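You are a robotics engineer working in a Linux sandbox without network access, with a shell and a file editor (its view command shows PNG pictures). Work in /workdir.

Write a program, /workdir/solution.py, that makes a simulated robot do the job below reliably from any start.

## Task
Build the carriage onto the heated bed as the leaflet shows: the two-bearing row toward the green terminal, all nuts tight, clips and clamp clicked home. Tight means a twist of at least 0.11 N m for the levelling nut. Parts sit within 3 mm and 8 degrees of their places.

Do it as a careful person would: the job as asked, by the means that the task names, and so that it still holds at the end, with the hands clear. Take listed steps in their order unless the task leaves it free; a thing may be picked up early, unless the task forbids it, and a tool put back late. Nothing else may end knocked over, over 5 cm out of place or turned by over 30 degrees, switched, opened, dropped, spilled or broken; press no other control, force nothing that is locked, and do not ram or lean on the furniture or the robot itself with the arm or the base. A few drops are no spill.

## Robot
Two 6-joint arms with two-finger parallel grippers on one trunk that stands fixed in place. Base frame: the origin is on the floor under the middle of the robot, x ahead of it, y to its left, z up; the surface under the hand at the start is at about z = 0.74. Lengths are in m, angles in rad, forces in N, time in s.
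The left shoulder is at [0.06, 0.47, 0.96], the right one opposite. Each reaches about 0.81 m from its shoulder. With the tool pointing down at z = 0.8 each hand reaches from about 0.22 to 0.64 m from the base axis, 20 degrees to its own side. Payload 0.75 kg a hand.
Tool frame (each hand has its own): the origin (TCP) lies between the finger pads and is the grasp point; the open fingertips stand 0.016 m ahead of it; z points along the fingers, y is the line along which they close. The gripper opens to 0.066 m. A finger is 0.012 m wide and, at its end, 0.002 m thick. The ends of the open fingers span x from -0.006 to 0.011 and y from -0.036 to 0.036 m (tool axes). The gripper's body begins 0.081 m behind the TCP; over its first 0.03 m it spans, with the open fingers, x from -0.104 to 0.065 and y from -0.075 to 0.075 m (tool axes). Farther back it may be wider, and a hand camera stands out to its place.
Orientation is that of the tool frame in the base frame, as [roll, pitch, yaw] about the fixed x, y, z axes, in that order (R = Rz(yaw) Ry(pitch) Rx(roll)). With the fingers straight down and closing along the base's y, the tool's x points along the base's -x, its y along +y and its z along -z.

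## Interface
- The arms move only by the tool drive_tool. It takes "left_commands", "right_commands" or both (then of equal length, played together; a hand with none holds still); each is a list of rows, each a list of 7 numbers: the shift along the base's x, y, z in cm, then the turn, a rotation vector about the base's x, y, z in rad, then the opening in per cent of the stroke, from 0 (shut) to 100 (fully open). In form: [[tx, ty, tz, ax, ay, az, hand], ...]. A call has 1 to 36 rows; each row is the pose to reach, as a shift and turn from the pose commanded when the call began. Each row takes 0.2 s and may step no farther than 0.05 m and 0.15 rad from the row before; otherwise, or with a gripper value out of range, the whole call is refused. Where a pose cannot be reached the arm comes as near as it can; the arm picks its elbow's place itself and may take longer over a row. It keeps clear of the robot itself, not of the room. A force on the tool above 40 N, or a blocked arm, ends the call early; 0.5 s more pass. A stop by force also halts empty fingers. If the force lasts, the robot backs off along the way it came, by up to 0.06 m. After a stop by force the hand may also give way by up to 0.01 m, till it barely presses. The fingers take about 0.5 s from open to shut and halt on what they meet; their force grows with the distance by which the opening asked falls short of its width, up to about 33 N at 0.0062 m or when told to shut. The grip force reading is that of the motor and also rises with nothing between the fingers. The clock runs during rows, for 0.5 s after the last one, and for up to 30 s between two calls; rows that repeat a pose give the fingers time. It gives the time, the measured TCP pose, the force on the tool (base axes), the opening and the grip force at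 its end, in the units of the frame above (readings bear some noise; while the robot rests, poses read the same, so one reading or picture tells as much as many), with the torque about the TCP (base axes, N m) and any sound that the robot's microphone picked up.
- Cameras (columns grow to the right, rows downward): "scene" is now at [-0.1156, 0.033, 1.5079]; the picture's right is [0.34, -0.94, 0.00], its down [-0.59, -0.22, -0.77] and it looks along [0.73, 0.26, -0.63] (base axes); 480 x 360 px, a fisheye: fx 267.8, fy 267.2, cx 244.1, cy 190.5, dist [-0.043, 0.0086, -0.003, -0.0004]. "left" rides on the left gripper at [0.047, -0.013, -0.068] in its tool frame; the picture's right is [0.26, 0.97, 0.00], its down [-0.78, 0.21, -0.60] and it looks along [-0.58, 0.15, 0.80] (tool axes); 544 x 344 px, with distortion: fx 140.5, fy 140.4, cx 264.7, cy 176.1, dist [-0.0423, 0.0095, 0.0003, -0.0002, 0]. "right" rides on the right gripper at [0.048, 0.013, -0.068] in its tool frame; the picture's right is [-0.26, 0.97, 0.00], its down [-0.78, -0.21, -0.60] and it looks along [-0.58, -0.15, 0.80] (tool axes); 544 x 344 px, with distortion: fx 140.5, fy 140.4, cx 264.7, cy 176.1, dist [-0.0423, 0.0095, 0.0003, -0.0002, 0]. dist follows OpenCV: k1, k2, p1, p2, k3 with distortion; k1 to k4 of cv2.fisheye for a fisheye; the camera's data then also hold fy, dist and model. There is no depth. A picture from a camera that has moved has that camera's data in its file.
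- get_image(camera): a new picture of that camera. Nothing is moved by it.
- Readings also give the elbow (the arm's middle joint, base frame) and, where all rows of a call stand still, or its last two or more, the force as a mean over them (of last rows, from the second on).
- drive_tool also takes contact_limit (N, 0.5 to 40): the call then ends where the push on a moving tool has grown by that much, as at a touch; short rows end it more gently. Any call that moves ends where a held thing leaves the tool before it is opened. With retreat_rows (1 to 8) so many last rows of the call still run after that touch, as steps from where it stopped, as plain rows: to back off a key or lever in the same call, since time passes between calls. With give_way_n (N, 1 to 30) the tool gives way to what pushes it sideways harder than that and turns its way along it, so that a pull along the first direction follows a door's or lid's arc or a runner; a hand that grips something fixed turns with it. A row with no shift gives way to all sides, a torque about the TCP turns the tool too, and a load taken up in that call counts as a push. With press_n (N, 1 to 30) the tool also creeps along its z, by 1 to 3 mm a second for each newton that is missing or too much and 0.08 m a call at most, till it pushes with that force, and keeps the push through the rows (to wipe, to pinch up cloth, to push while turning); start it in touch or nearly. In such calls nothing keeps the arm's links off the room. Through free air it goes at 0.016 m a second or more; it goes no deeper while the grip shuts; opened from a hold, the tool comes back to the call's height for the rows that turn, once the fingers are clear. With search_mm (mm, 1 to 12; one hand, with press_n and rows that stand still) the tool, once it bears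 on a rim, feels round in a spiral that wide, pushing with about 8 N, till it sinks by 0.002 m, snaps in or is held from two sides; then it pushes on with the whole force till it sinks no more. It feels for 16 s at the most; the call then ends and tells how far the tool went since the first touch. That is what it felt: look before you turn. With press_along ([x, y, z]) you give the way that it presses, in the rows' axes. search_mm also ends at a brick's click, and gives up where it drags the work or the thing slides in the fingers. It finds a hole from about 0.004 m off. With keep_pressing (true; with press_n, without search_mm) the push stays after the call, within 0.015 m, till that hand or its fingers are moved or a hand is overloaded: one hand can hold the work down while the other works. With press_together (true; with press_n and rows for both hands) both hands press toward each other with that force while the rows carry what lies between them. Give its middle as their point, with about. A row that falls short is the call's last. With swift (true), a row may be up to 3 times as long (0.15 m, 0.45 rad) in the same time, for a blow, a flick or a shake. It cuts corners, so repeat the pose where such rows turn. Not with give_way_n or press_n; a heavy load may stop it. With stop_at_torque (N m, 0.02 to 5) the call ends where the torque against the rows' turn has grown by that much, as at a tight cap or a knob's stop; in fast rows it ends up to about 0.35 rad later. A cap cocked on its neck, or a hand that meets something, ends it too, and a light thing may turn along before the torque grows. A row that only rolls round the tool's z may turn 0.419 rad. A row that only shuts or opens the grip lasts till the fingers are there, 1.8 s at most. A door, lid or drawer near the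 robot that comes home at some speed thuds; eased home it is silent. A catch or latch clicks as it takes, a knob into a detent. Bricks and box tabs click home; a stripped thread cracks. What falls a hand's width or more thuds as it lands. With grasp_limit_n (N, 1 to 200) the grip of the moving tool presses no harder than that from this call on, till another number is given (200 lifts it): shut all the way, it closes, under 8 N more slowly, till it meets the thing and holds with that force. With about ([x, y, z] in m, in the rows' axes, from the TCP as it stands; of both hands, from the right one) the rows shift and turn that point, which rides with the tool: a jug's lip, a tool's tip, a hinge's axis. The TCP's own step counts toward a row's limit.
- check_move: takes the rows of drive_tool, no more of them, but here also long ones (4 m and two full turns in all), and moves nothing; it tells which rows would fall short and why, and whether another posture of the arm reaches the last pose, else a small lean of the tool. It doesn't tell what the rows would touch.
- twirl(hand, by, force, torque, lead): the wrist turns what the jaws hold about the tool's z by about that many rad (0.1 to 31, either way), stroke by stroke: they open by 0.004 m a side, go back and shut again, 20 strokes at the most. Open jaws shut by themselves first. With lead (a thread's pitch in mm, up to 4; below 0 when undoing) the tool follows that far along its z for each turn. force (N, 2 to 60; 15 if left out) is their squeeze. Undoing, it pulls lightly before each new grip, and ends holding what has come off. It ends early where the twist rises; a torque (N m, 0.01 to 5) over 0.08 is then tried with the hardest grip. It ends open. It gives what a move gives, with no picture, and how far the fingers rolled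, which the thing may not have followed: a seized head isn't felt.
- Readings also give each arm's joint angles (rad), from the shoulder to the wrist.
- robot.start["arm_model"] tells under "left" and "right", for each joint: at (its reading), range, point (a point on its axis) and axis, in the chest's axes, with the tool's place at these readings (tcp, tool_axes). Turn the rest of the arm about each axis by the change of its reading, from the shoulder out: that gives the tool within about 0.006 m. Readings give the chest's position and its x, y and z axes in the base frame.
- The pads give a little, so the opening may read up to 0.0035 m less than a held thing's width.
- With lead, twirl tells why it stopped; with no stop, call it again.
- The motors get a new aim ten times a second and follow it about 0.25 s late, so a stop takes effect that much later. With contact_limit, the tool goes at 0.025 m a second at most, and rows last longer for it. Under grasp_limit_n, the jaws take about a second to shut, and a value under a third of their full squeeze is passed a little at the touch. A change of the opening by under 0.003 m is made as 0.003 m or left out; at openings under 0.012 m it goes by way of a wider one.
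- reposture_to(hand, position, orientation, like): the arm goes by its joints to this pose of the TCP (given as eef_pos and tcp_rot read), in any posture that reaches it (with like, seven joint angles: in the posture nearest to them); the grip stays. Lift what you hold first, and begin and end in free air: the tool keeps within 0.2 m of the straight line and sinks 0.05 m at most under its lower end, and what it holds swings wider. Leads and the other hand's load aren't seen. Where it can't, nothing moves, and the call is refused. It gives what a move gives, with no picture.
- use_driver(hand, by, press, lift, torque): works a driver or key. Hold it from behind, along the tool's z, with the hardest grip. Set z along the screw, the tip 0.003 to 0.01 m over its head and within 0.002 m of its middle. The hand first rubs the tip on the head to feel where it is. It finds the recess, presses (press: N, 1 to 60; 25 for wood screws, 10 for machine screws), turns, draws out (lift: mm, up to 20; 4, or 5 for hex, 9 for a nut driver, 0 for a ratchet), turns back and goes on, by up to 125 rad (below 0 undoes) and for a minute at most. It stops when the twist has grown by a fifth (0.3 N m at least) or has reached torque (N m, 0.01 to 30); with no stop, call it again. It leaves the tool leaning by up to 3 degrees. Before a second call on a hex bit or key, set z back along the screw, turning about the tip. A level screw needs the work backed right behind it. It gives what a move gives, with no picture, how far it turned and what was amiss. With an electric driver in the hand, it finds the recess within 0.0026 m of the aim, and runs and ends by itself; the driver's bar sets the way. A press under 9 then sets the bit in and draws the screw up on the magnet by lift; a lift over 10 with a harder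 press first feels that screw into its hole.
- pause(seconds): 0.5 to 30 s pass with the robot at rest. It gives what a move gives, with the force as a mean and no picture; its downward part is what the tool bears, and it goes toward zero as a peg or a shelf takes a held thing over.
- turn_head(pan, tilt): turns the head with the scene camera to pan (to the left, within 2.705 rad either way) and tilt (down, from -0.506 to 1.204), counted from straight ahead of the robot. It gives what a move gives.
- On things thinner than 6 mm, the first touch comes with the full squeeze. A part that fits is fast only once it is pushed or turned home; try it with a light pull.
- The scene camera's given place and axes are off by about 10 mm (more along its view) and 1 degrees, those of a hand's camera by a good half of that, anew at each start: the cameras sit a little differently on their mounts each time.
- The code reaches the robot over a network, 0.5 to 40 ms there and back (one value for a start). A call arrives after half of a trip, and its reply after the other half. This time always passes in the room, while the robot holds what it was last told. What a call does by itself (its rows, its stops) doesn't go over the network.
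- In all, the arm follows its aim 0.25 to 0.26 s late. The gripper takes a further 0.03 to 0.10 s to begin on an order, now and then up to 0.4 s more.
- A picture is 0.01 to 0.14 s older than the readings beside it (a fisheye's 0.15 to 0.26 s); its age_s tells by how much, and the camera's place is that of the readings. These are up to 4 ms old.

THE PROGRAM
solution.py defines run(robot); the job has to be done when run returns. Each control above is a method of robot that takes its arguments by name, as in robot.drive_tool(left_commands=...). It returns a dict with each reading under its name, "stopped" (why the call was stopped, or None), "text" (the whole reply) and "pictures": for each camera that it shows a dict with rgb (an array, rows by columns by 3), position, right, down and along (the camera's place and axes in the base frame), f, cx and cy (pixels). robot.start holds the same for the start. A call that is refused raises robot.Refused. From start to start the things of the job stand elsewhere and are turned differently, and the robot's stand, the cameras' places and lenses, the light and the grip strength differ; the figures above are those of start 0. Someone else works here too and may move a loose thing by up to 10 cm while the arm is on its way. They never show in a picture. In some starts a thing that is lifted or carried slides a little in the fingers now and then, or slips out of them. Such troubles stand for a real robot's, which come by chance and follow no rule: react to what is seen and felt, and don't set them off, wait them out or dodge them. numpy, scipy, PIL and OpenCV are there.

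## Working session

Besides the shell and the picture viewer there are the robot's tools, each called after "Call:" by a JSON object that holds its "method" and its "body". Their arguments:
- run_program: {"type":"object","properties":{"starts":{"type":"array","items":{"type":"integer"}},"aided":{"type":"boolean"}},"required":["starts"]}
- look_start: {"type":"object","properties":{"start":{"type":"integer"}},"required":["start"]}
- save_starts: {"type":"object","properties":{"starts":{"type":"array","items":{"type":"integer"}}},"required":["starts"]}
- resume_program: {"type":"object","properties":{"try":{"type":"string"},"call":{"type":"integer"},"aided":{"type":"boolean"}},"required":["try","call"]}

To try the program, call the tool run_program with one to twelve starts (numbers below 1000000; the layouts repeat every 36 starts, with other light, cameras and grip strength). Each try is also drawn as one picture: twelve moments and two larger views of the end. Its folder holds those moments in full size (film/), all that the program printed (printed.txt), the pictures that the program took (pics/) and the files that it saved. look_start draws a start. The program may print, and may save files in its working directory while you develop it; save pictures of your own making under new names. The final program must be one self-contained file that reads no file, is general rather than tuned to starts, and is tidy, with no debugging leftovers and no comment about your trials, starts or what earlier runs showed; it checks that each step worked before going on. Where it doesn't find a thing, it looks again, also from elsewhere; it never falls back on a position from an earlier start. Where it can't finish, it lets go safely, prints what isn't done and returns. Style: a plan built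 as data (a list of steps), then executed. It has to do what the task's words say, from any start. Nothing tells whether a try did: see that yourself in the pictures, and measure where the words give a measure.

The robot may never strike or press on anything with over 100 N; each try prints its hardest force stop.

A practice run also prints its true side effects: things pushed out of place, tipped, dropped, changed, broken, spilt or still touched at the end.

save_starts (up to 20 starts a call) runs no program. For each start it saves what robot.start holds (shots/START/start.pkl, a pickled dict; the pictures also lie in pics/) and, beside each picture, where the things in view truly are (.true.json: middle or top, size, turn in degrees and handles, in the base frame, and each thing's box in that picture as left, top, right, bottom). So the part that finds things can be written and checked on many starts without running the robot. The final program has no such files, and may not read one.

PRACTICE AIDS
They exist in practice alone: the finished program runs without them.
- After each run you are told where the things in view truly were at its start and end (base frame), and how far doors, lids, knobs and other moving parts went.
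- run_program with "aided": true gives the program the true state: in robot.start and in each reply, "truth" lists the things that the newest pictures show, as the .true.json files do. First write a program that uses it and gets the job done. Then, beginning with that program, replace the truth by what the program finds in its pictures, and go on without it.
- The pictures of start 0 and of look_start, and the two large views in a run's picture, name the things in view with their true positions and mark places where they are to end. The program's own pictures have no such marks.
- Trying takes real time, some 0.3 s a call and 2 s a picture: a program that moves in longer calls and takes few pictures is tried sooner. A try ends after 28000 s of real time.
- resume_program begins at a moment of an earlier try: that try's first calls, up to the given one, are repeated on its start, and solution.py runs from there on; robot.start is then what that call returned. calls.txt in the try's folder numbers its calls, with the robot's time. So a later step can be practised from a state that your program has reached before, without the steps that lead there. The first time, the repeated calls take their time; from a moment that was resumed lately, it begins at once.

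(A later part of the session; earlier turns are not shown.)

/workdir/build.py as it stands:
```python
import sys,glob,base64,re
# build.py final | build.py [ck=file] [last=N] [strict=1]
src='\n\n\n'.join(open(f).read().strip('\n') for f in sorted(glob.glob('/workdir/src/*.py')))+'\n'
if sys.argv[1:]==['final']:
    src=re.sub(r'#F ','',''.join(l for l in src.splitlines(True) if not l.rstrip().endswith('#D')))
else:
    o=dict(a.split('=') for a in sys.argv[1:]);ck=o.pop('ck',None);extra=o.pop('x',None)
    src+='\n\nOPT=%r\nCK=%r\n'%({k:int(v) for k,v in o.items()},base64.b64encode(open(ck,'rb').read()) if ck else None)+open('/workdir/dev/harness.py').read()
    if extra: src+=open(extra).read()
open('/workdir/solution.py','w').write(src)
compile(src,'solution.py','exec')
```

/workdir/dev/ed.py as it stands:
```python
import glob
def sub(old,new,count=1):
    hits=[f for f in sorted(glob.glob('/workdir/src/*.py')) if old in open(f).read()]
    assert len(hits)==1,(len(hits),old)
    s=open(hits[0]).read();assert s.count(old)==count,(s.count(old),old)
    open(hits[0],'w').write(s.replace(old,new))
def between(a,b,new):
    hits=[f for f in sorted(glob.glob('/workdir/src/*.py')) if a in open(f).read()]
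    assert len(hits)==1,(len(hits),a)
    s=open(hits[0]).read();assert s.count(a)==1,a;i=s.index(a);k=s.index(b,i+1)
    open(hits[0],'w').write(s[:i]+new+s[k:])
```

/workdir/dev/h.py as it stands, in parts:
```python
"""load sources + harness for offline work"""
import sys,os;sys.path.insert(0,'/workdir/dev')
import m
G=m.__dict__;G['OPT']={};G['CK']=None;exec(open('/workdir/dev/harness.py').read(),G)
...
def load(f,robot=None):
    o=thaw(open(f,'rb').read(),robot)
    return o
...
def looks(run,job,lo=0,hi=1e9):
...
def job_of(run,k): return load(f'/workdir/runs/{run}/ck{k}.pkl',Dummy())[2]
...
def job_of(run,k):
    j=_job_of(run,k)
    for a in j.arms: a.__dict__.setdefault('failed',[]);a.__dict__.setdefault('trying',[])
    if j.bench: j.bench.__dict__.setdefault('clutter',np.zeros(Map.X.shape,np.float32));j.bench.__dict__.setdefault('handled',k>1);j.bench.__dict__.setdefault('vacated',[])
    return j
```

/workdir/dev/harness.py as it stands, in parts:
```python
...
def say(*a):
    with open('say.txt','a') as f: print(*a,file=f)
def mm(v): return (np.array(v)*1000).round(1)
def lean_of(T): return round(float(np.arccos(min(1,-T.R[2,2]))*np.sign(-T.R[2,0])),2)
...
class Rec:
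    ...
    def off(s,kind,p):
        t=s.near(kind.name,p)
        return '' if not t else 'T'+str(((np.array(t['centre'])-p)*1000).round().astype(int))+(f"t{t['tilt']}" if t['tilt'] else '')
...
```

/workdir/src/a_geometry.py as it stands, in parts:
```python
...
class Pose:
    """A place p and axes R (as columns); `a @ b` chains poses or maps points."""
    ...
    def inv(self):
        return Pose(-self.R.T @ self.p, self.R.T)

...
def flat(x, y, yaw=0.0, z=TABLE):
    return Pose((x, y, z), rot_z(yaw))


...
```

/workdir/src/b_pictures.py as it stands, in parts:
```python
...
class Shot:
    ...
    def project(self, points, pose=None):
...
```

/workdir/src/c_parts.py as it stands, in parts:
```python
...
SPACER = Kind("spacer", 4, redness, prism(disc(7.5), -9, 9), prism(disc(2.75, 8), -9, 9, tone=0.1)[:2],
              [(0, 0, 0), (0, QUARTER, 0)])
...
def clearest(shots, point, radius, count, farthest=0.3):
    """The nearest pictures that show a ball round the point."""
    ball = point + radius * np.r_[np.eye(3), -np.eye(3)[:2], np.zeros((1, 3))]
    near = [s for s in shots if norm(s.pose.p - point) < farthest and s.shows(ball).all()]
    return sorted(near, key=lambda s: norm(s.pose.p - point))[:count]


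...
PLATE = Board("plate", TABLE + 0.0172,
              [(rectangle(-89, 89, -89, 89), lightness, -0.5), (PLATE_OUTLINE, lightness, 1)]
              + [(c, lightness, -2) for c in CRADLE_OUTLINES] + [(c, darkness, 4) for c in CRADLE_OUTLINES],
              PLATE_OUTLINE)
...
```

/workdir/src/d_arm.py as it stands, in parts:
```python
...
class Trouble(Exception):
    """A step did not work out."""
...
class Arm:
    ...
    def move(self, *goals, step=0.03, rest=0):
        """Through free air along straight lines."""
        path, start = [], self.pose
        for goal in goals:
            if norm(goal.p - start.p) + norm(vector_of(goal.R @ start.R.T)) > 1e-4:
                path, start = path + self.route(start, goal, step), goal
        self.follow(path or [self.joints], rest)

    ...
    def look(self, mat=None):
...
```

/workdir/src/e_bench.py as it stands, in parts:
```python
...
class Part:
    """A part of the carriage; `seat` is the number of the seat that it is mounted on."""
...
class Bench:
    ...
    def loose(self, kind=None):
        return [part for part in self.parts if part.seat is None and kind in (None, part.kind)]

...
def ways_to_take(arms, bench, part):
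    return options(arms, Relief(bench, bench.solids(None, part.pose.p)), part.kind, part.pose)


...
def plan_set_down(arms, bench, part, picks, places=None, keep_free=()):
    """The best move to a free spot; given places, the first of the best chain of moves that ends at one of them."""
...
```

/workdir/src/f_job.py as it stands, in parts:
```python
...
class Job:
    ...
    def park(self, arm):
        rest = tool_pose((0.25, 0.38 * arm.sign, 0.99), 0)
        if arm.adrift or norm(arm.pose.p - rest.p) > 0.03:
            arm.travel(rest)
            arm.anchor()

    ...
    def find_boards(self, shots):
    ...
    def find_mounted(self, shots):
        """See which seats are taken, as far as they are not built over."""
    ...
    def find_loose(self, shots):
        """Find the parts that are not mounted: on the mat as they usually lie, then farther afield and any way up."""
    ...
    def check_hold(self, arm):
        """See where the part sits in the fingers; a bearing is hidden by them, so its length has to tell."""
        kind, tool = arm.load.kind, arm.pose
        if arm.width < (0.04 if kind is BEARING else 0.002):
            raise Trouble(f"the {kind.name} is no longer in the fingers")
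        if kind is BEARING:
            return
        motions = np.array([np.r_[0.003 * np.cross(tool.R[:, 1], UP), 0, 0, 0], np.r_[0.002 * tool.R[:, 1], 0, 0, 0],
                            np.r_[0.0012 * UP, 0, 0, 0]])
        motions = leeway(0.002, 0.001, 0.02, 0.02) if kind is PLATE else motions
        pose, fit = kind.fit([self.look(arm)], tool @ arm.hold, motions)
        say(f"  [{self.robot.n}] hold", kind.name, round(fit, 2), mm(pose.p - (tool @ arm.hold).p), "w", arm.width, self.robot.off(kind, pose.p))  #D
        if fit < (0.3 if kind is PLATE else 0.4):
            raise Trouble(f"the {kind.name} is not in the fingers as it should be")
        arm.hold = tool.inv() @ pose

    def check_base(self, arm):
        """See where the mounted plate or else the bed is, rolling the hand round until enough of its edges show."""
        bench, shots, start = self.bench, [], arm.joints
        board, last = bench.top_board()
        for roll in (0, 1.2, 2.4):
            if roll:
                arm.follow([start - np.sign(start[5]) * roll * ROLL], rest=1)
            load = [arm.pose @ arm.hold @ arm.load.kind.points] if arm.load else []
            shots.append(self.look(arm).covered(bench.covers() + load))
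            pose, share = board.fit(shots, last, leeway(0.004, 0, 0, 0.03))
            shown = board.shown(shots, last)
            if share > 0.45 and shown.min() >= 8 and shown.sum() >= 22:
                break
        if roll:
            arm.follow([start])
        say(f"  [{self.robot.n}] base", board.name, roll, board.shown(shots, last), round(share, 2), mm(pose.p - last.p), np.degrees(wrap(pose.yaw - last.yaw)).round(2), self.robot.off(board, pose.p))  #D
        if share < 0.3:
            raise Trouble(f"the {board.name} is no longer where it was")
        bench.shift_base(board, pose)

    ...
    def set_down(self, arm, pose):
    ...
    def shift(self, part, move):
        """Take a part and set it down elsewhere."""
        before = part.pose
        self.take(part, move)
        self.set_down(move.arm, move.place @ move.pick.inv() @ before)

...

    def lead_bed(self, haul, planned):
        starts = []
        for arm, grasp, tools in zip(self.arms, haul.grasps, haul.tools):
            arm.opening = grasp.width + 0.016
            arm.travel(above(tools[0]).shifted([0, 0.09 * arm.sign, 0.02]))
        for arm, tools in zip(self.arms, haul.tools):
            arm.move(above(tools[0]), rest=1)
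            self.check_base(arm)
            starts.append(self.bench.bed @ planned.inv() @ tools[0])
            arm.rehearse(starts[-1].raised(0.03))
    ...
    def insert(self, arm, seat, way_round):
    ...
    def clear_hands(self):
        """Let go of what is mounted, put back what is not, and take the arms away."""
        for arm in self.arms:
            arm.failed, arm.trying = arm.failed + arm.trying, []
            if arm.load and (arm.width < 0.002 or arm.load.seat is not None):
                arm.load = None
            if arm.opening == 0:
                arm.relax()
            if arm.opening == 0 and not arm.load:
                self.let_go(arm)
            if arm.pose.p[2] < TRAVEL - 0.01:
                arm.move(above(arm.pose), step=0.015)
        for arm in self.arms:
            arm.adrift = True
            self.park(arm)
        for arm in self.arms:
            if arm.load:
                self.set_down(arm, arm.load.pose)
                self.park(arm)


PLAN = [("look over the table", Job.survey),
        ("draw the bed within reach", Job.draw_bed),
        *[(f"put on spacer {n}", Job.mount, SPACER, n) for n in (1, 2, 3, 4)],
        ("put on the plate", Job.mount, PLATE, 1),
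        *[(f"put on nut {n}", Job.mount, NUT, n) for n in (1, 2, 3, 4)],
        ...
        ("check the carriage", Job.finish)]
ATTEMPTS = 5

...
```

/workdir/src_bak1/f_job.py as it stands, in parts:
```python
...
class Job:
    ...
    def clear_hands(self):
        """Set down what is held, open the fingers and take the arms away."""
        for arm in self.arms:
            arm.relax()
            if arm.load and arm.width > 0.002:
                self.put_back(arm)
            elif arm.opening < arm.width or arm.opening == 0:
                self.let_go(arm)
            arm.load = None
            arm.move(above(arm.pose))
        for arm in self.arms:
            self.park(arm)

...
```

View /tmp/m.png

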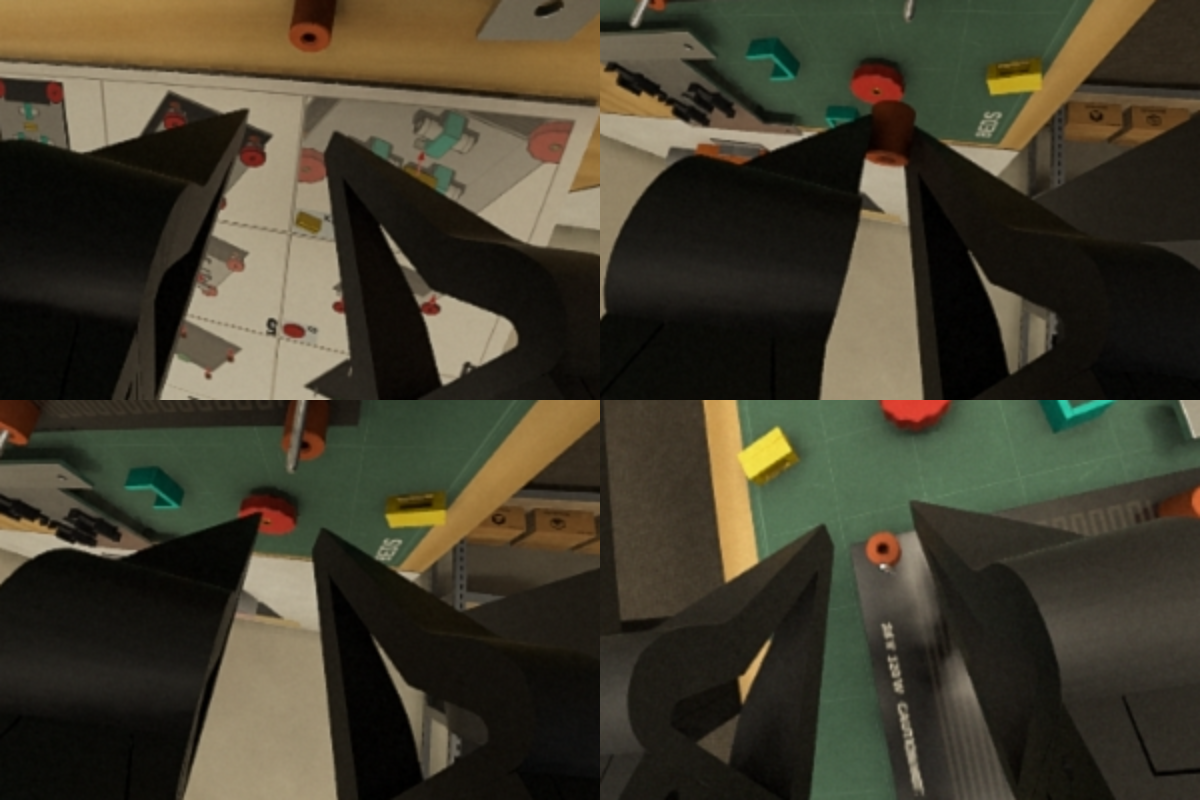

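```bash
cd /workdir && for r in 125 126 136; do echo == $r; grep -v "^board\|^stock\|joint route" runs/053_start$r/say.txt | sed -n '/lay in bearing 1 call/,/click home clip 1 call/p' | cut -c1-150; done; grep -h "!! short" runs/053_*/say.txt | cut -c1-260 | head -20
```

```text
== 125
== 15 lay in bearing 1 call 714 t 1215 real 1704
[716] take bearing right [ 379.7 -175.8  752. ] 0.07 leans 0.0 -0.2
  [719] hover 0.87 [ 0.2 -0.2  0. ] T[1 1 0]t90
    rack 0.61 [-0.2 -0.1  0. ] T[1 1 0]t90
  [720] down r miss [ 0.6 -0.5 -0.1] 0.3 F [0.1 1.  3.4] w 0.0596
  [727] base plate 1.2 [28 21] 0.86 [ 5.2 -2.3  0. ] 3.15 T[-1  1  5]
  [730] tap [0. 0.] h 3.5 xy [0.7 0.8] F 3.3 G[1 2 4] t90 y-177
  [731] tap [-0.3 -0.7] h 1.7 xy [-0.1  0.2] F 0.7 G[1 1 3] t90 y-176
  [734] seated bearing 0.92 [0.7 0.5 0. ] G[1 1 1] t90 y-176
== 16 lay in bearing 2 call 734 t 1247 real 1735
[734] take bearing right [ 339.9 -178.8  752. ] 0.08 leans 0.0 -0.2
  [737] hover 0.93 [-1.  0.  0.] T[2 1 0]t90
    rack 0.72 [1.4 0.2 0. ] T[0 1 0]t90
  [738] down r miss [ 0.5  0.3 -1. ] 0.3 F [ 1.6 -0.4  2.8] w 0.06
   ! 740 stopped in row 5 (right hand): the held thing left the tool; the commanded pose is now the measured one None True
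TROUBLE [740] lay in bearing 2: stopped in row 5 (right hand): the held thing left the tool; the commanded pose is now the measured one
[814] take bearing right [ 339.6 -179.   752. ] 0.08 leans 0.0 -0.2
  [817] hover 0.91 [-1.7  5.4  0. ] T[3 2 0]t90
    rack 0.78 [ 0.9 -0.2  0. ] T[1 7 0]t90
  [818] down r miss [-1.  -0.3 -1. ] 0.4 F [1.  0.  2.2] w 0.06
   ! 820 stopped in row 5 (right hand): the held thing left the tool; the commanded pose is now the measured one None True
TROUBLE [820] lay in bearing 2: stopped in row 5 (right hand): the held thing left the tool; the commanded pose is now the measured one
  [828] set down r miss [-2.4 -0.6 -6.2] 0.6 F [ 0.7 -1.3 13.1] w 0.0
[900] take bearing right [ 339.8 -177.9  752. ] 0.08 leans 0.0 -0.2
  [903] hover 0.92 [-0.7  4.8  0. ] T[2 1 0]t90
    rack 0.78 [ 1.3 -0.   0. ] T[0 6 0]t90
  [904] down r miss [-1.  -1.  -0.6] 0.4 F [1.  0.3 2.5] w 0.06
  [911] base plate 1.2 [19 19] 0.84 [0.1 0.6 0. ] -0.04 T[-1  0  5]
  [914] tap [0. 0.] h 0.3 xy [-1.2  0.1] F 0.4 G[-1  0  1] t90 y5
   ! 916 stopped in row 4 (right hand): the held thing left the tool; the commanded pose is now the measured one None True
TROUBLE [916] lay in bearing 2: stopped in row 4 (right hand): the held thing left the tool; the commanded pose is now the measured one
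== 17 lay in bearing 3 call 989 t 1668 real 2298
[989] take bearing right [ 419.6 -171.9  752. ] 0.38 leans 0.0 -0.2
  [992] hover 0.93 [2.6 0.2 0. ] T[-1  2  0]t90
    rack 0.88 [0.1 0.2 0. ] T[1 2 0]t90
  [993] down r miss [ 0.2 -0.2 -0.3] 0.1 F [1.6 0.8 3.3] w 0.06
  [1000] base plate 1.2 [27  8] 0.74 [-0.2 -0.2  0. ] -0.07 T[0 2 5]
  [1003] tap [0. 0.] h 2.0 xy [0.7 0. ] F 0.5 G[0 1 3] t90 y5
  [1006] seated bearing 0.88 [-0.7  0.5  0. ] G[0 0 1] t90 y5
== 18 click home clip 1 call 1006 t 1728 real 2353
== 126
== 15 lay in bearing 1 call 578 t 942 real 1362
[580] take bearing right [ 426.7 -185.5  752. ] 0.07 leans 0.0 -0.2
  [583] hover 0.91 [-0.6  0.3  0. ] T[1 0 0]t90
    rack 0.64 [0.2 0.4 0. ] T[0 0 0]t90
  [584] down r miss [-0.3 -0.2  0.2] 0.2 F [1.4 1.6 2.3] w 0.0596
  [591] base plate 1.2 [24 16] 0.59 [ 0.6 -1.1  0. ] 0.09 T[0 0 5]
  [594] tap [0. 0.] h 0.7 xy [0.5 0.4] F 1.2 G[ 1 -1  2] t90 y180
   ! 596 stopped in row 4 (right hand): the held thing left the tool; the commanded pose is now the measured one None True
TROUBLE [596] lay in bearing 1: stopped in row 4 (right hand): the held thing left the tool; the commanded pose is now the measured one
== 16 lay in bearing 2 call 673 t 1091 real 1516
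[673] take bearing right [ 385.5 -186.3  752. ] 0.08 leans 0.0 -0.2
  [676] hover 0.9 [-0.4  0.1  0. ] T[1 0 0]t90
    rack 0.5 [-0.1  0.1  0. ] T[1 0 0]t90
  [677] down r miss [ 0.5 -0.3 -0.7] 0.0 F [1.3 1.1 1.7] w 0.0599
  [684] base plate 1.2 [17 16] 0.75 [-0.5  0.4  0. ] -0.19 T[0 0 5]
  [687] tap [0. 0.] h 0.7 xy [0.4 0.4] F 1.6 G[-1  0  1] t90 y1
  [690] seated bearing 0.86 [-0.3  0.9  0. ] G[-1  0  1] t90 y-1
== 17 lay in bearing 3 call 690 t 1127 real 1547
[690] take bearing right [ 345.5 -187.   752. ] 0.35 leans 0.0 -0.2
  [693] hover 0.94 [-0.4  0.2  0. ] T[1 0 0]t90
    rack 0.75 [0.  0.2 0. ] T[1 0 0]t90
  [694] down r miss [ 0.   0.2 -1.5] 0.3 F [2.2 0.8 2.5] w 0.0602
  [701] base plate 1.2 [24  9] 0.75 [-0.2  0.1  0. ] 0.48 T[0 0 5]
  [704] tap [0. 0.] h 4.9 xy [1.7 2.1] F 6.2 G[2 2 6] t89 y2
  [705] tap [-0.8 -1. ] h 1.1 xy [-0.  -0.9] F 1.7 G[ 0 -1  2] t90 y1
  [708] seated bearing 0.86 [-0.2 -0.4  0. ] G[ 0 -1  1] t90 y0
== 18 click home clip 1 call 708 t 1153 real 1577
== 136
== 15 lay in bearing 1 call 683 t 1095 real 1517
[685] take bearing right [ 461.8 -206.7  752. ] 0.08 leans 0.0 -0.2
  [688] hover 0.88 [-0.8  0.   0. ] T[-1  0  0]t90
    rack 0.61 [-0.1  0.   0. ] T[-2  0  0]t90
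  [689] down r miss [-0.4 -1.3  1.5] 0.4 F [ 0.8 -0.4  1.9] w 0.0597
   ! 692 stopped in row 8 (right hand): the held thing left the tool; the commanded pose is now the measured one None True
TROUBLE [692] lay in bearing 1: stopped in row 8 (right hand): the held thing left the tool; the commanded pose is now the measured one
[774] take bearing right [ 421.8 -209.5  752. ] 0.08 leans 0.0 -0.2
  [777] hover 0.93 [-0.6  0.1  0. ] T[-1 -1  0]t90
    rack 0.67 [1.1 0.1 0. ] T[-3 -1  0]t90
  [778] down r miss [-1.  -0.5  0.2] 0.4 F [ 1.9 -0.6  2.7] w 0.06
  [782] base plate 0 [10 13] 1.0 [-0.6 -0.   0. ] 0.11 T[-1 -1  5]
  [785] tap [0. 0.] h 1.9 xy [ 0.3 -0.2] F 2.0 G[0 0 1] t90 y-2
  [788] seated bearing 0.78 [1.2 0.2 0. ] G[0 0 1] t90 y-1
== 16 lay in bearing 2 call 788 t 1284 real 1719
[788] take bearing right [ 501.6 -203.9  752. ] 0.1 leans 0.0 -0.39
  [791] hover 0.84 [ 0.9 -0.4  0. ] T[-5 -1  0]t90
    rack 0.62 [-1.6 -0.6  0. ] T[-2  0  0]t90
  [792] down r miss [ 0.6  1.4 -0. ] 0.5 F [2.1 0.9 3.1] w 0.06
  [801] base plate 2.4 [32 14] 0.69 [ 0.4 -0.3  0. ] 0.05 T[-1  0  5]
  [804] tap [0. 0.] h 1.1 xy [ 0.7 -0.3] F 1.8 G[-1  0  2] t90 y-2
  [807] seated bearing 0.78 [0.9 0.2 0. ] G[-1  0  1] t90 y-2
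== 17 lay in bearing 3 call 807 t 1321 real 1755
[807] take bearing right [ 451.5 -179.4  747.5] 1.71 leans 0.3 0.3
  [811] hover 0.9 [-1.3 -0.8  0. ] T[-2 -1  3]t99
    rack 0.75 [-2.1 -1.2  0. ] T[-1  0  3]t99
  [812] down r miss [-1.8 -0.8 -2.3] 0.5 F [0.6 0.2 2.4] w 0.0302
  [813] down r miss [-0.4  0.9 -0.5] 0.3 F [-6.2 -6.7  4.1] w 0.0302
  [819] set down r miss [-0.1 -0.5 -0.6] 0.2 F [-5.1 -6.3  1.5] w 0.0136
[821] take bearing right [ 330.1 -149.5  747.5] 0.29 leans 0.0 0.0
  [824] hover 0.98 [ 0.4 -0.8  0. ] T[-2  2  1]t90
  [825] down r miss [-0.9  0.   0.6] 0.0 F [0.5 1.  2.2] w 0.0597
  [832] base plate 1.2 [17 19] 0.76 [0.8 0.3 0. ] 0.13 T[-2 -1  5]
  [835] tap [0. 0.] h 5.5 xy [-0.9  4.9] F 5.1 G[2 5 6] t91 y3
  [836] tap [ 0.4 -1.5] h 4.3 xy [-1.6  2.1] F 4.3 G[1 2 5] t90 y0
  [837] tap [ 1.  -1.7] h 9.0 xy [ 5.6 -1.9] F 10.1 G[ 9 -1  9] t90 y1
  [838] tap [-0.3  0.1] h 0.7 xy [-2.8  1.1] F 2.6 G[0 1 1] t90 y-2
  [841] seated bearing 0.88 [-0.5  0.7  0. ] G[0 1 1] t90 y-1
== 18 click home clip 1 call 841 t 1388 real 1836
```

```bash
cd /workdir && grep -n "BEARING: Fitting" -A3 src_bak*/e_bench.py | cut -c1-220; grep -h "held thing left" runs/04[4-9]_*/printed.txt runs/05[03]_*/printed.txt | sed 's/stopped in //; s/: the held.*//' | sort | uniq -c; for f in runs/04[4-9]_*/say.txt runs/05[03]_*/say.txt; do grep -B1 "^   ! .*held thing left" $f | grep -v "^--" | paste - - | awk -v f=$f '{print f, $0}' | cut -c6-150; done
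```

```text
src_bak1/e_bench.py:47:    BEARING: Fitting(PLATE, CRADLES, 0.0115, 0.006, turns((1, 0, 0), 32, (0, 0, 1)),
src_bak1/e_bench.py-48-                     pinches(ALONG_X, 0.045, 0, [0], lambda lean: 0.001), force=20),
src_bak1/e_bench.py-49-    CLIP: Fitting(PLATE, CRADLES, 0.012, 0.009, turns(UP, 2), pinches(ALONG_Y, 0.029, 0.003, ALL_ROUND),
src_bak1/e_bench.py-50-                  pinches(ALONG_X, 0.014, 0.007, ALL_ROUND) + pinches(ALONG_Z, 0.024, 0, ALL_ROUND, aside=0.0125)
--
src_bak2/e_bench.py:47:    BEARING: Fitting(PLATE, CRADLES, 0.0115, 0.006, turns((1, 0, 0), 32, (0, 0, 1)),
src_bak2/e_bench.py-48-                     pinches(ALONG_X, 0.045, 0, [0], lambda lean: -0.001), force=20),
src_bak2/e_bench.py-49-    CLIP: Fitting(PLATE, CRADLES, 0.012, 0.009, turns(UP, 2), pinches(ALONG_Y, 0.029, 0.003, ALL_ROUND),
src_bak2/e_bench.py-50-                  pinches(ALONG_X, 0.014, 0.007, ALL_ROUND) + pinches(ALONG_Z, 0.024, 0, ALL_ROUND, aside=0.0125)
--
src_bak3/e_bench.py:50:    BEARING: Fitting(PLATE, CRADLES, 0.0115, 0.006, turns((1, 0, 0), 32, (0, 0, 1)),
src_bak3/e_bench.py-51-                     pinches(ALONG_X, 0.045, 0, [0], lambda lean: -0.001), force=20),
src_bak3/e_bench.py-52-    CLIP: Fitting(PLATE, CRADLES, 0.012, 0.009, turns(UP, 2), pinches(ALONG_Y, 0.029, 0.003, ALL_ROUND),
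src_bak3/e_bench.py-53-                  pinches(ALONG_X, 0.014, 0.007, ALL_ROUND) + pinches(ALONG_Z, 0.024, 0, ALL_ROUND, aside=0.0125)
--
src_bak4/e_bench.py:51:    BEARING: Fitting(PLATE, CRADLES, 0.0115, 0.006, turns((1, 0, 0), 32, (0, 0, 1)),
src_bak4/e_bench.py-52-                     pinches(ALONG_X, 0.045, 0, [0], lambda lean: -0.001), force=20),
src_bak4/e_bench.py-53-    CLIP: Fitting(PLATE, CRADLES, 0.012, 0.009, turns(UP, 2), pinches(ALONG_Y, 0.029, 0.003, ALL_ROUND),
src_bak4/e_bench.py-54-                  pinches(ALONG_X, 0.014, 0.007, ALL_ROUND) + pinches(ALONG_Z, 0.024, 0, ALL_ROUND, aside=0.0125)
--
src_bak5/e_bench.py:52:    BEARING: Fitting(PLATE, CRADLES, 0.0115, 0.006, turns((1, 0, 0), 32, (0, 0, 1)),
src_bak5/e_bench.py-53-                     pinches(ALONG_X, 0.045, 0, [0], lambda lean: -0.001),
src_bak5/e_bench.py-54-                     pinches(ALONG_Y, 0.015, 0, [0, 0.3, 0.6, 0.85], down_to(0.004)), force=20),
src_bak5/e_bench.py-55-    CLIP: Fitting(PLATE, CRADLES, 0.012, 0.009, turns(UP, 2), pinches(ALONG_Y, 0.029, 0.003, ALL_ROUND),
      1 draw the bed within reach: row 19 (right hand)
      1 lay in bearing 1: row 3 (right hand)
      2 lay in bearing 1: row 4 (right hand)
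      1 lay in bearing 1: row 8 (right hand)
      1 lay in bearing 2: row 3 (right hand)
      2 lay in bearing 2: row 4 (right hand)
      2 lay in bearing 2: row 5 (right hand)
      1 lay in bearing 2: row 6 (left hand)
      2 lay in bearing 3: row 4 (right hand)
      2 lay in bearing 3: row 5 (right hand)
      1 look over the table: row 1 (right hand)
      1 put on nut 2: row 10 (right hand)
      1 put on the plate: row 11 (left hand)
      3 put on the plate: row 5 (left hand)
044_start8/say.txt   [631] tap [0. 0.] h 0.5 xy [-0.4  0.5] F 2.2 G[0 1 1] t90 y-175	   ! 633 stopped in row 3 (right hand): the held thing left 
045_start30/say.txt   [368] touch l miss [0.1 0.1 0.4] 0.1 F [-3.3  2.5  8.7] w 0.0148	   ! 371 stopped in row 11 (left hand): the held thing lef
045_start30/say.txt   [826] tap [0. 0.] h 0.2 xy [ 0.2 -0.5] F 2.3 G[0 0 1] t90 y3	   ! 828 stopped in row 4 (right hand): the held thing left th
046_start22/say.txt   [612] tap [0. 0.] h 0.3 xy [ 0.8 -0.8] F 2.5 G[ 0 -1  1] t90 y-5	   ! 614 stopped in row 4 (right hand): the held thing lef
046_start25/say.txt   [436] touch l miss [0.6 1.  0.1] 0.5 F [-1.3  0.3  9.1] w 0.0151	   ! 438 stopped in row 5 (left hand): the held thing left
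046_start28/say.txt   [438] low h 4.2 F 7.6 G[0 0 0] t0 y135	   ! 442 stopped in row 10 (right hand): the held thing left the tool; the commanded
046_start7/say.txt TROUBLE [453] tighten nut 3: a nut slipped from the fingers	   ! 454 stopped in row 1 (right hand): the held thing left the to
046_start7/say.txt   [639] down l miss [ 0.8 -0.8  0.1] 0.3 F [ 1.  -1.2  2.3] w 0.0546	   ! 642 stopped in row 19 (right hand): the held thing l
049_start33/say.txt   [733] tap [-0.7 -0.1] h 1.4 xy [ 0.2 -0.3] F 1.0 G[-1  1  3] t90 y-10	   ! 735 stopped in row 4 (right hand): the held thin
049_start34/say.txt   [629] tap [ 0.8 -0. ] h 2.3 xy [ 1.3 -0.7] F -0.3 G[1 0 3] t90 y59	   ! 631 stopped in row 5 (right hand): the held thing l
049_start35/say.txt   [311] touch l miss [-0.3 -0.5  0.5] 0.3 F [-5.3  1.6  7.6] w 0.0153	   ! 313 stopped in row 5 (left hand): the held thing l
049_start47/say.txt   [697] tap [0. 0.] h 0.2 xy [0.1 0.2] F 1.2 G[0 1 1] t90 y-2	   ! 699 stopped in row 3 (right hand): the held thing left the
049_start60/say.txt   [648] tap [0. 0.] h 1.1 xy [0.3 0.1] F 1.6 G[1 0 1] t90 y84	   ! 650 stopped in row 4 (right hand): the held thing left the
050_start73/say.txt   [888] down l miss [ 0.3 -0.2 -0. ] 0.3 F [-11.   11.8   3.9] w 0.0601	   ! 890 stopped in row 6 (left hand): the held thing
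050_start85/say.txt   [644] down r miss [-0.5 -0.6 -0.5] 0.2 F [0.8 0.4 3.3] w 0.06	   ! 646 stopped in row 5 (right hand): the held thing left t
053_start125/say.txt   [738] down r miss [ 0.5  0.3 -1. ] 0.3 F [ 1.6 -0.4  2.8] w 0.06	   ! 740 stopped in row 5 (right hand): the held thing le
053_start125/say.txt   [818] down r miss [-1.  -0.3 -1. ] 0.4 F [1.  0.  2.2] w 0.06	   ! 820 stopped in row 5 (right hand): the held thing left 
053_start125/say.txt   [914] tap [0. 0.] h 0.3 xy [-1.2  0.1] F 0.4 G[-1  0  1] t90 y5	   ! 916 stopped in row 4 (right hand): the held thing lef
053_start126/say.txt   [594] tap [0. 0.] h 0.7 xy [0.5 0.4] F 1.2 G[ 1 -1  2] t90 y180	   ! 596 stopped in row 4 (right hand): the held thing lef
053_start136/say.txt   [280] touch l miss [-1.2  0.2  0.4] 0.3 F [-1.5  0.7 10.4] w 0.0151	   ! 282 stopped in row 5 (left hand): the held thing 
053_start136/say.txt   [689] down r miss [-0.4 -1.3  1.5] 0.4 F [ 0.8 -0.4  1.9] w 0.0597	   ! 692 stopped in row 8 (right hand): the held thing 
```

```bash
cd /workdir && cat > /tmp/e.py <<'EOF'
import sys;sys.path.insert(0,'/workdir/dev')
from ed import *
between('''        pose, fit = kind.fit([self.look(arm)], tool @ arm.hold, motions)
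''','''
    def check_base(self''','''        for aside, enough in ((0, 0.8), (0.03, 0.7), (-0.03, 0.6)):
            if aside:
                arm.move(tool @ Pose((0, aside, 0)), rest=1)
            pose, fit = kind.fit([self.look(arm)], arm.pose @ arm.hold, motions)
            say(f"  [{self.robot.n}] hold", kind.name, round(fit, 2), mm(pose.p - (arm.pose @ arm.hold).p), "w", arm.width, self.robot.off(kind, pose.p))  #D
            if fit > (0.3 if kind is PLATE else enough):
                arm.hold = arm.pose.inv() @ pose
                return
        raise Trouble(f"the {kind.name} is not in the fingers as it should be")
''')
sub('''        """See where the part sits in the fingers; a bearing is hidden by them, so its length has to tell."""
''','''        """See where the part sits in the fingers, if need be against another background; they hide a bearing."""
''')
sub('''    def lead_bed(self, haul, planned):
''','''    def clear_bed(self):
        """Take off what has fallen onto the bed or the plate."""
        bench = self.bench
        for part in bench.loose():
            if part.kind is not PLATE and np.abs(bench.bed.inv() @ part.pose.p)[:2].max() < 0.09:
                self.shift(part, plan_set_down(self.arms, bench, part, ways_to_take(self.arms, bench, part)))

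    def lead_bed(self, haul, planned):
''')
sub('''        ("draw the bed within reach", Job.draw_bed),
''','''        ("draw the bed within reach", Job.draw_bed),
        ("clear the bed of stray parts", Job.clear_bed),
''')
sub('''            if arm.load:
                self.set_down(arm, arm.load.pose)
                self.park(arm)
''','''            if arm.load and arm.width > 0.002:
                self.set_down(arm, arm.load.pose)
                self.park(arm)
            arm.load = None
''')
sub("ATTEMPTS = 5","ATTEMPTS = 6")
EOF
python3 /tmp/e.py && python3 build.py; cat > /tmp/v.py <<'EOF'
import sys;sys.path.insert(0,'/workdir/dev')
from h import *
run='053_start134';job=job_of(run,5);S=list(looks(run,job,250,322).values());G['say']=lambda *a:0
job.find_boards(S);job.find_mounted(S);Job.view=lambda s,p,k:S if k>1 else [];job.find_loose(S);b=job.bench
for p in b.loose(): print(p.kind.name,mm(p.pose.p))
part=Part(SPACER,flat(0.3188,0.0795,0,0.753));b.parts.append(part)
print((b.bed.inv()@part.pose.p))
W=ways_to_take(job.arms,b,part)
for k,(c,t) in sorted(W.items(),key=lambda kv:kv[1][0])[:8]: print(k[0].side,k[1],round(c,2),lean_of(t),(b.bed.inv()@t).R[:,1].round(2))
mv=plan_set_down(job.arms,b,part,W);print(mv.cost,lean_of(mv.pick),mm(mv.place.p))
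ims=[]
for x,y in [(0.7124,0.1697)]:
    for s in clearest(S,np.array([x,y,0.749]),0.008,4):
        u=s.project(np.array([x,y,0.749])).astype(int);ims.append(cv2.resize(np.pad(s.raw,((40,40),(40,40),(0,0)))[u[1]:u[1]+80,u[0]:u[0]+80],None,fx=3,fy=3))
cv2.imwrite('/tmp/m.png',np.hstack(ims)[...,::-1])
EOF
python3 /tmp/v.py
```

```text
plate [543.7 184.2 757.2]
bearing [ 453.5 -228.2  752. ]
bearing [ 416.5 -213.1  752. ]
bearing [ 379.5 -197.9  752. ]
nut [ 593.9 -208.6  748.5]
nut [ 296.4 -269.7  748.5]
nut [351.1 160.4 748.5]
nut [ 491.8 -291.5  748.5]
spacer [318.8  79.5 753. ]
clip [398.9 229.5 747. ]
clip [ 301.2 -189.6  747. ]
clip [427.3 140.  747. ]
clamp [260.6 151.  746. ]
[-0.0809 -0.0701  0.01  ]
left 0 0.3 0.0 [0. 1. 0.]
left 2 0.32 -0.2 [0. 1. 0.]
left 1 0.32 0.2 [-0. -1.  0.]
right 1 0.32 0.2 [-0. -1.  0.]
right 2 0.32 -0.2 [0. 1. 0.]
left 4 0.38 -0.4 [0. 1. 0.]
left 3 0.38 0.4 [-0. -1.  0.]
right 3 0.38 0.4 [-0. -1.  0.]
1.31525063592416 0.2 [ 480.4 -149.6  761. ]
```

View /tmp/m.png

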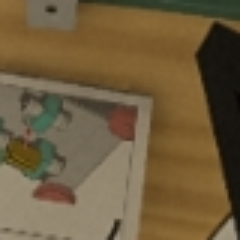

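```bash
cd /workdir && python3 build.py && (timeout 500 python3 dev/dry.py 1 26 2>&1 | tail -30)
```

```text
1 The carriage is built.
   sim s 990 joint routes 4 gap 0.019
26 The carriage is built.
   sim s 1040 joint routes 1 gap 0.059
```

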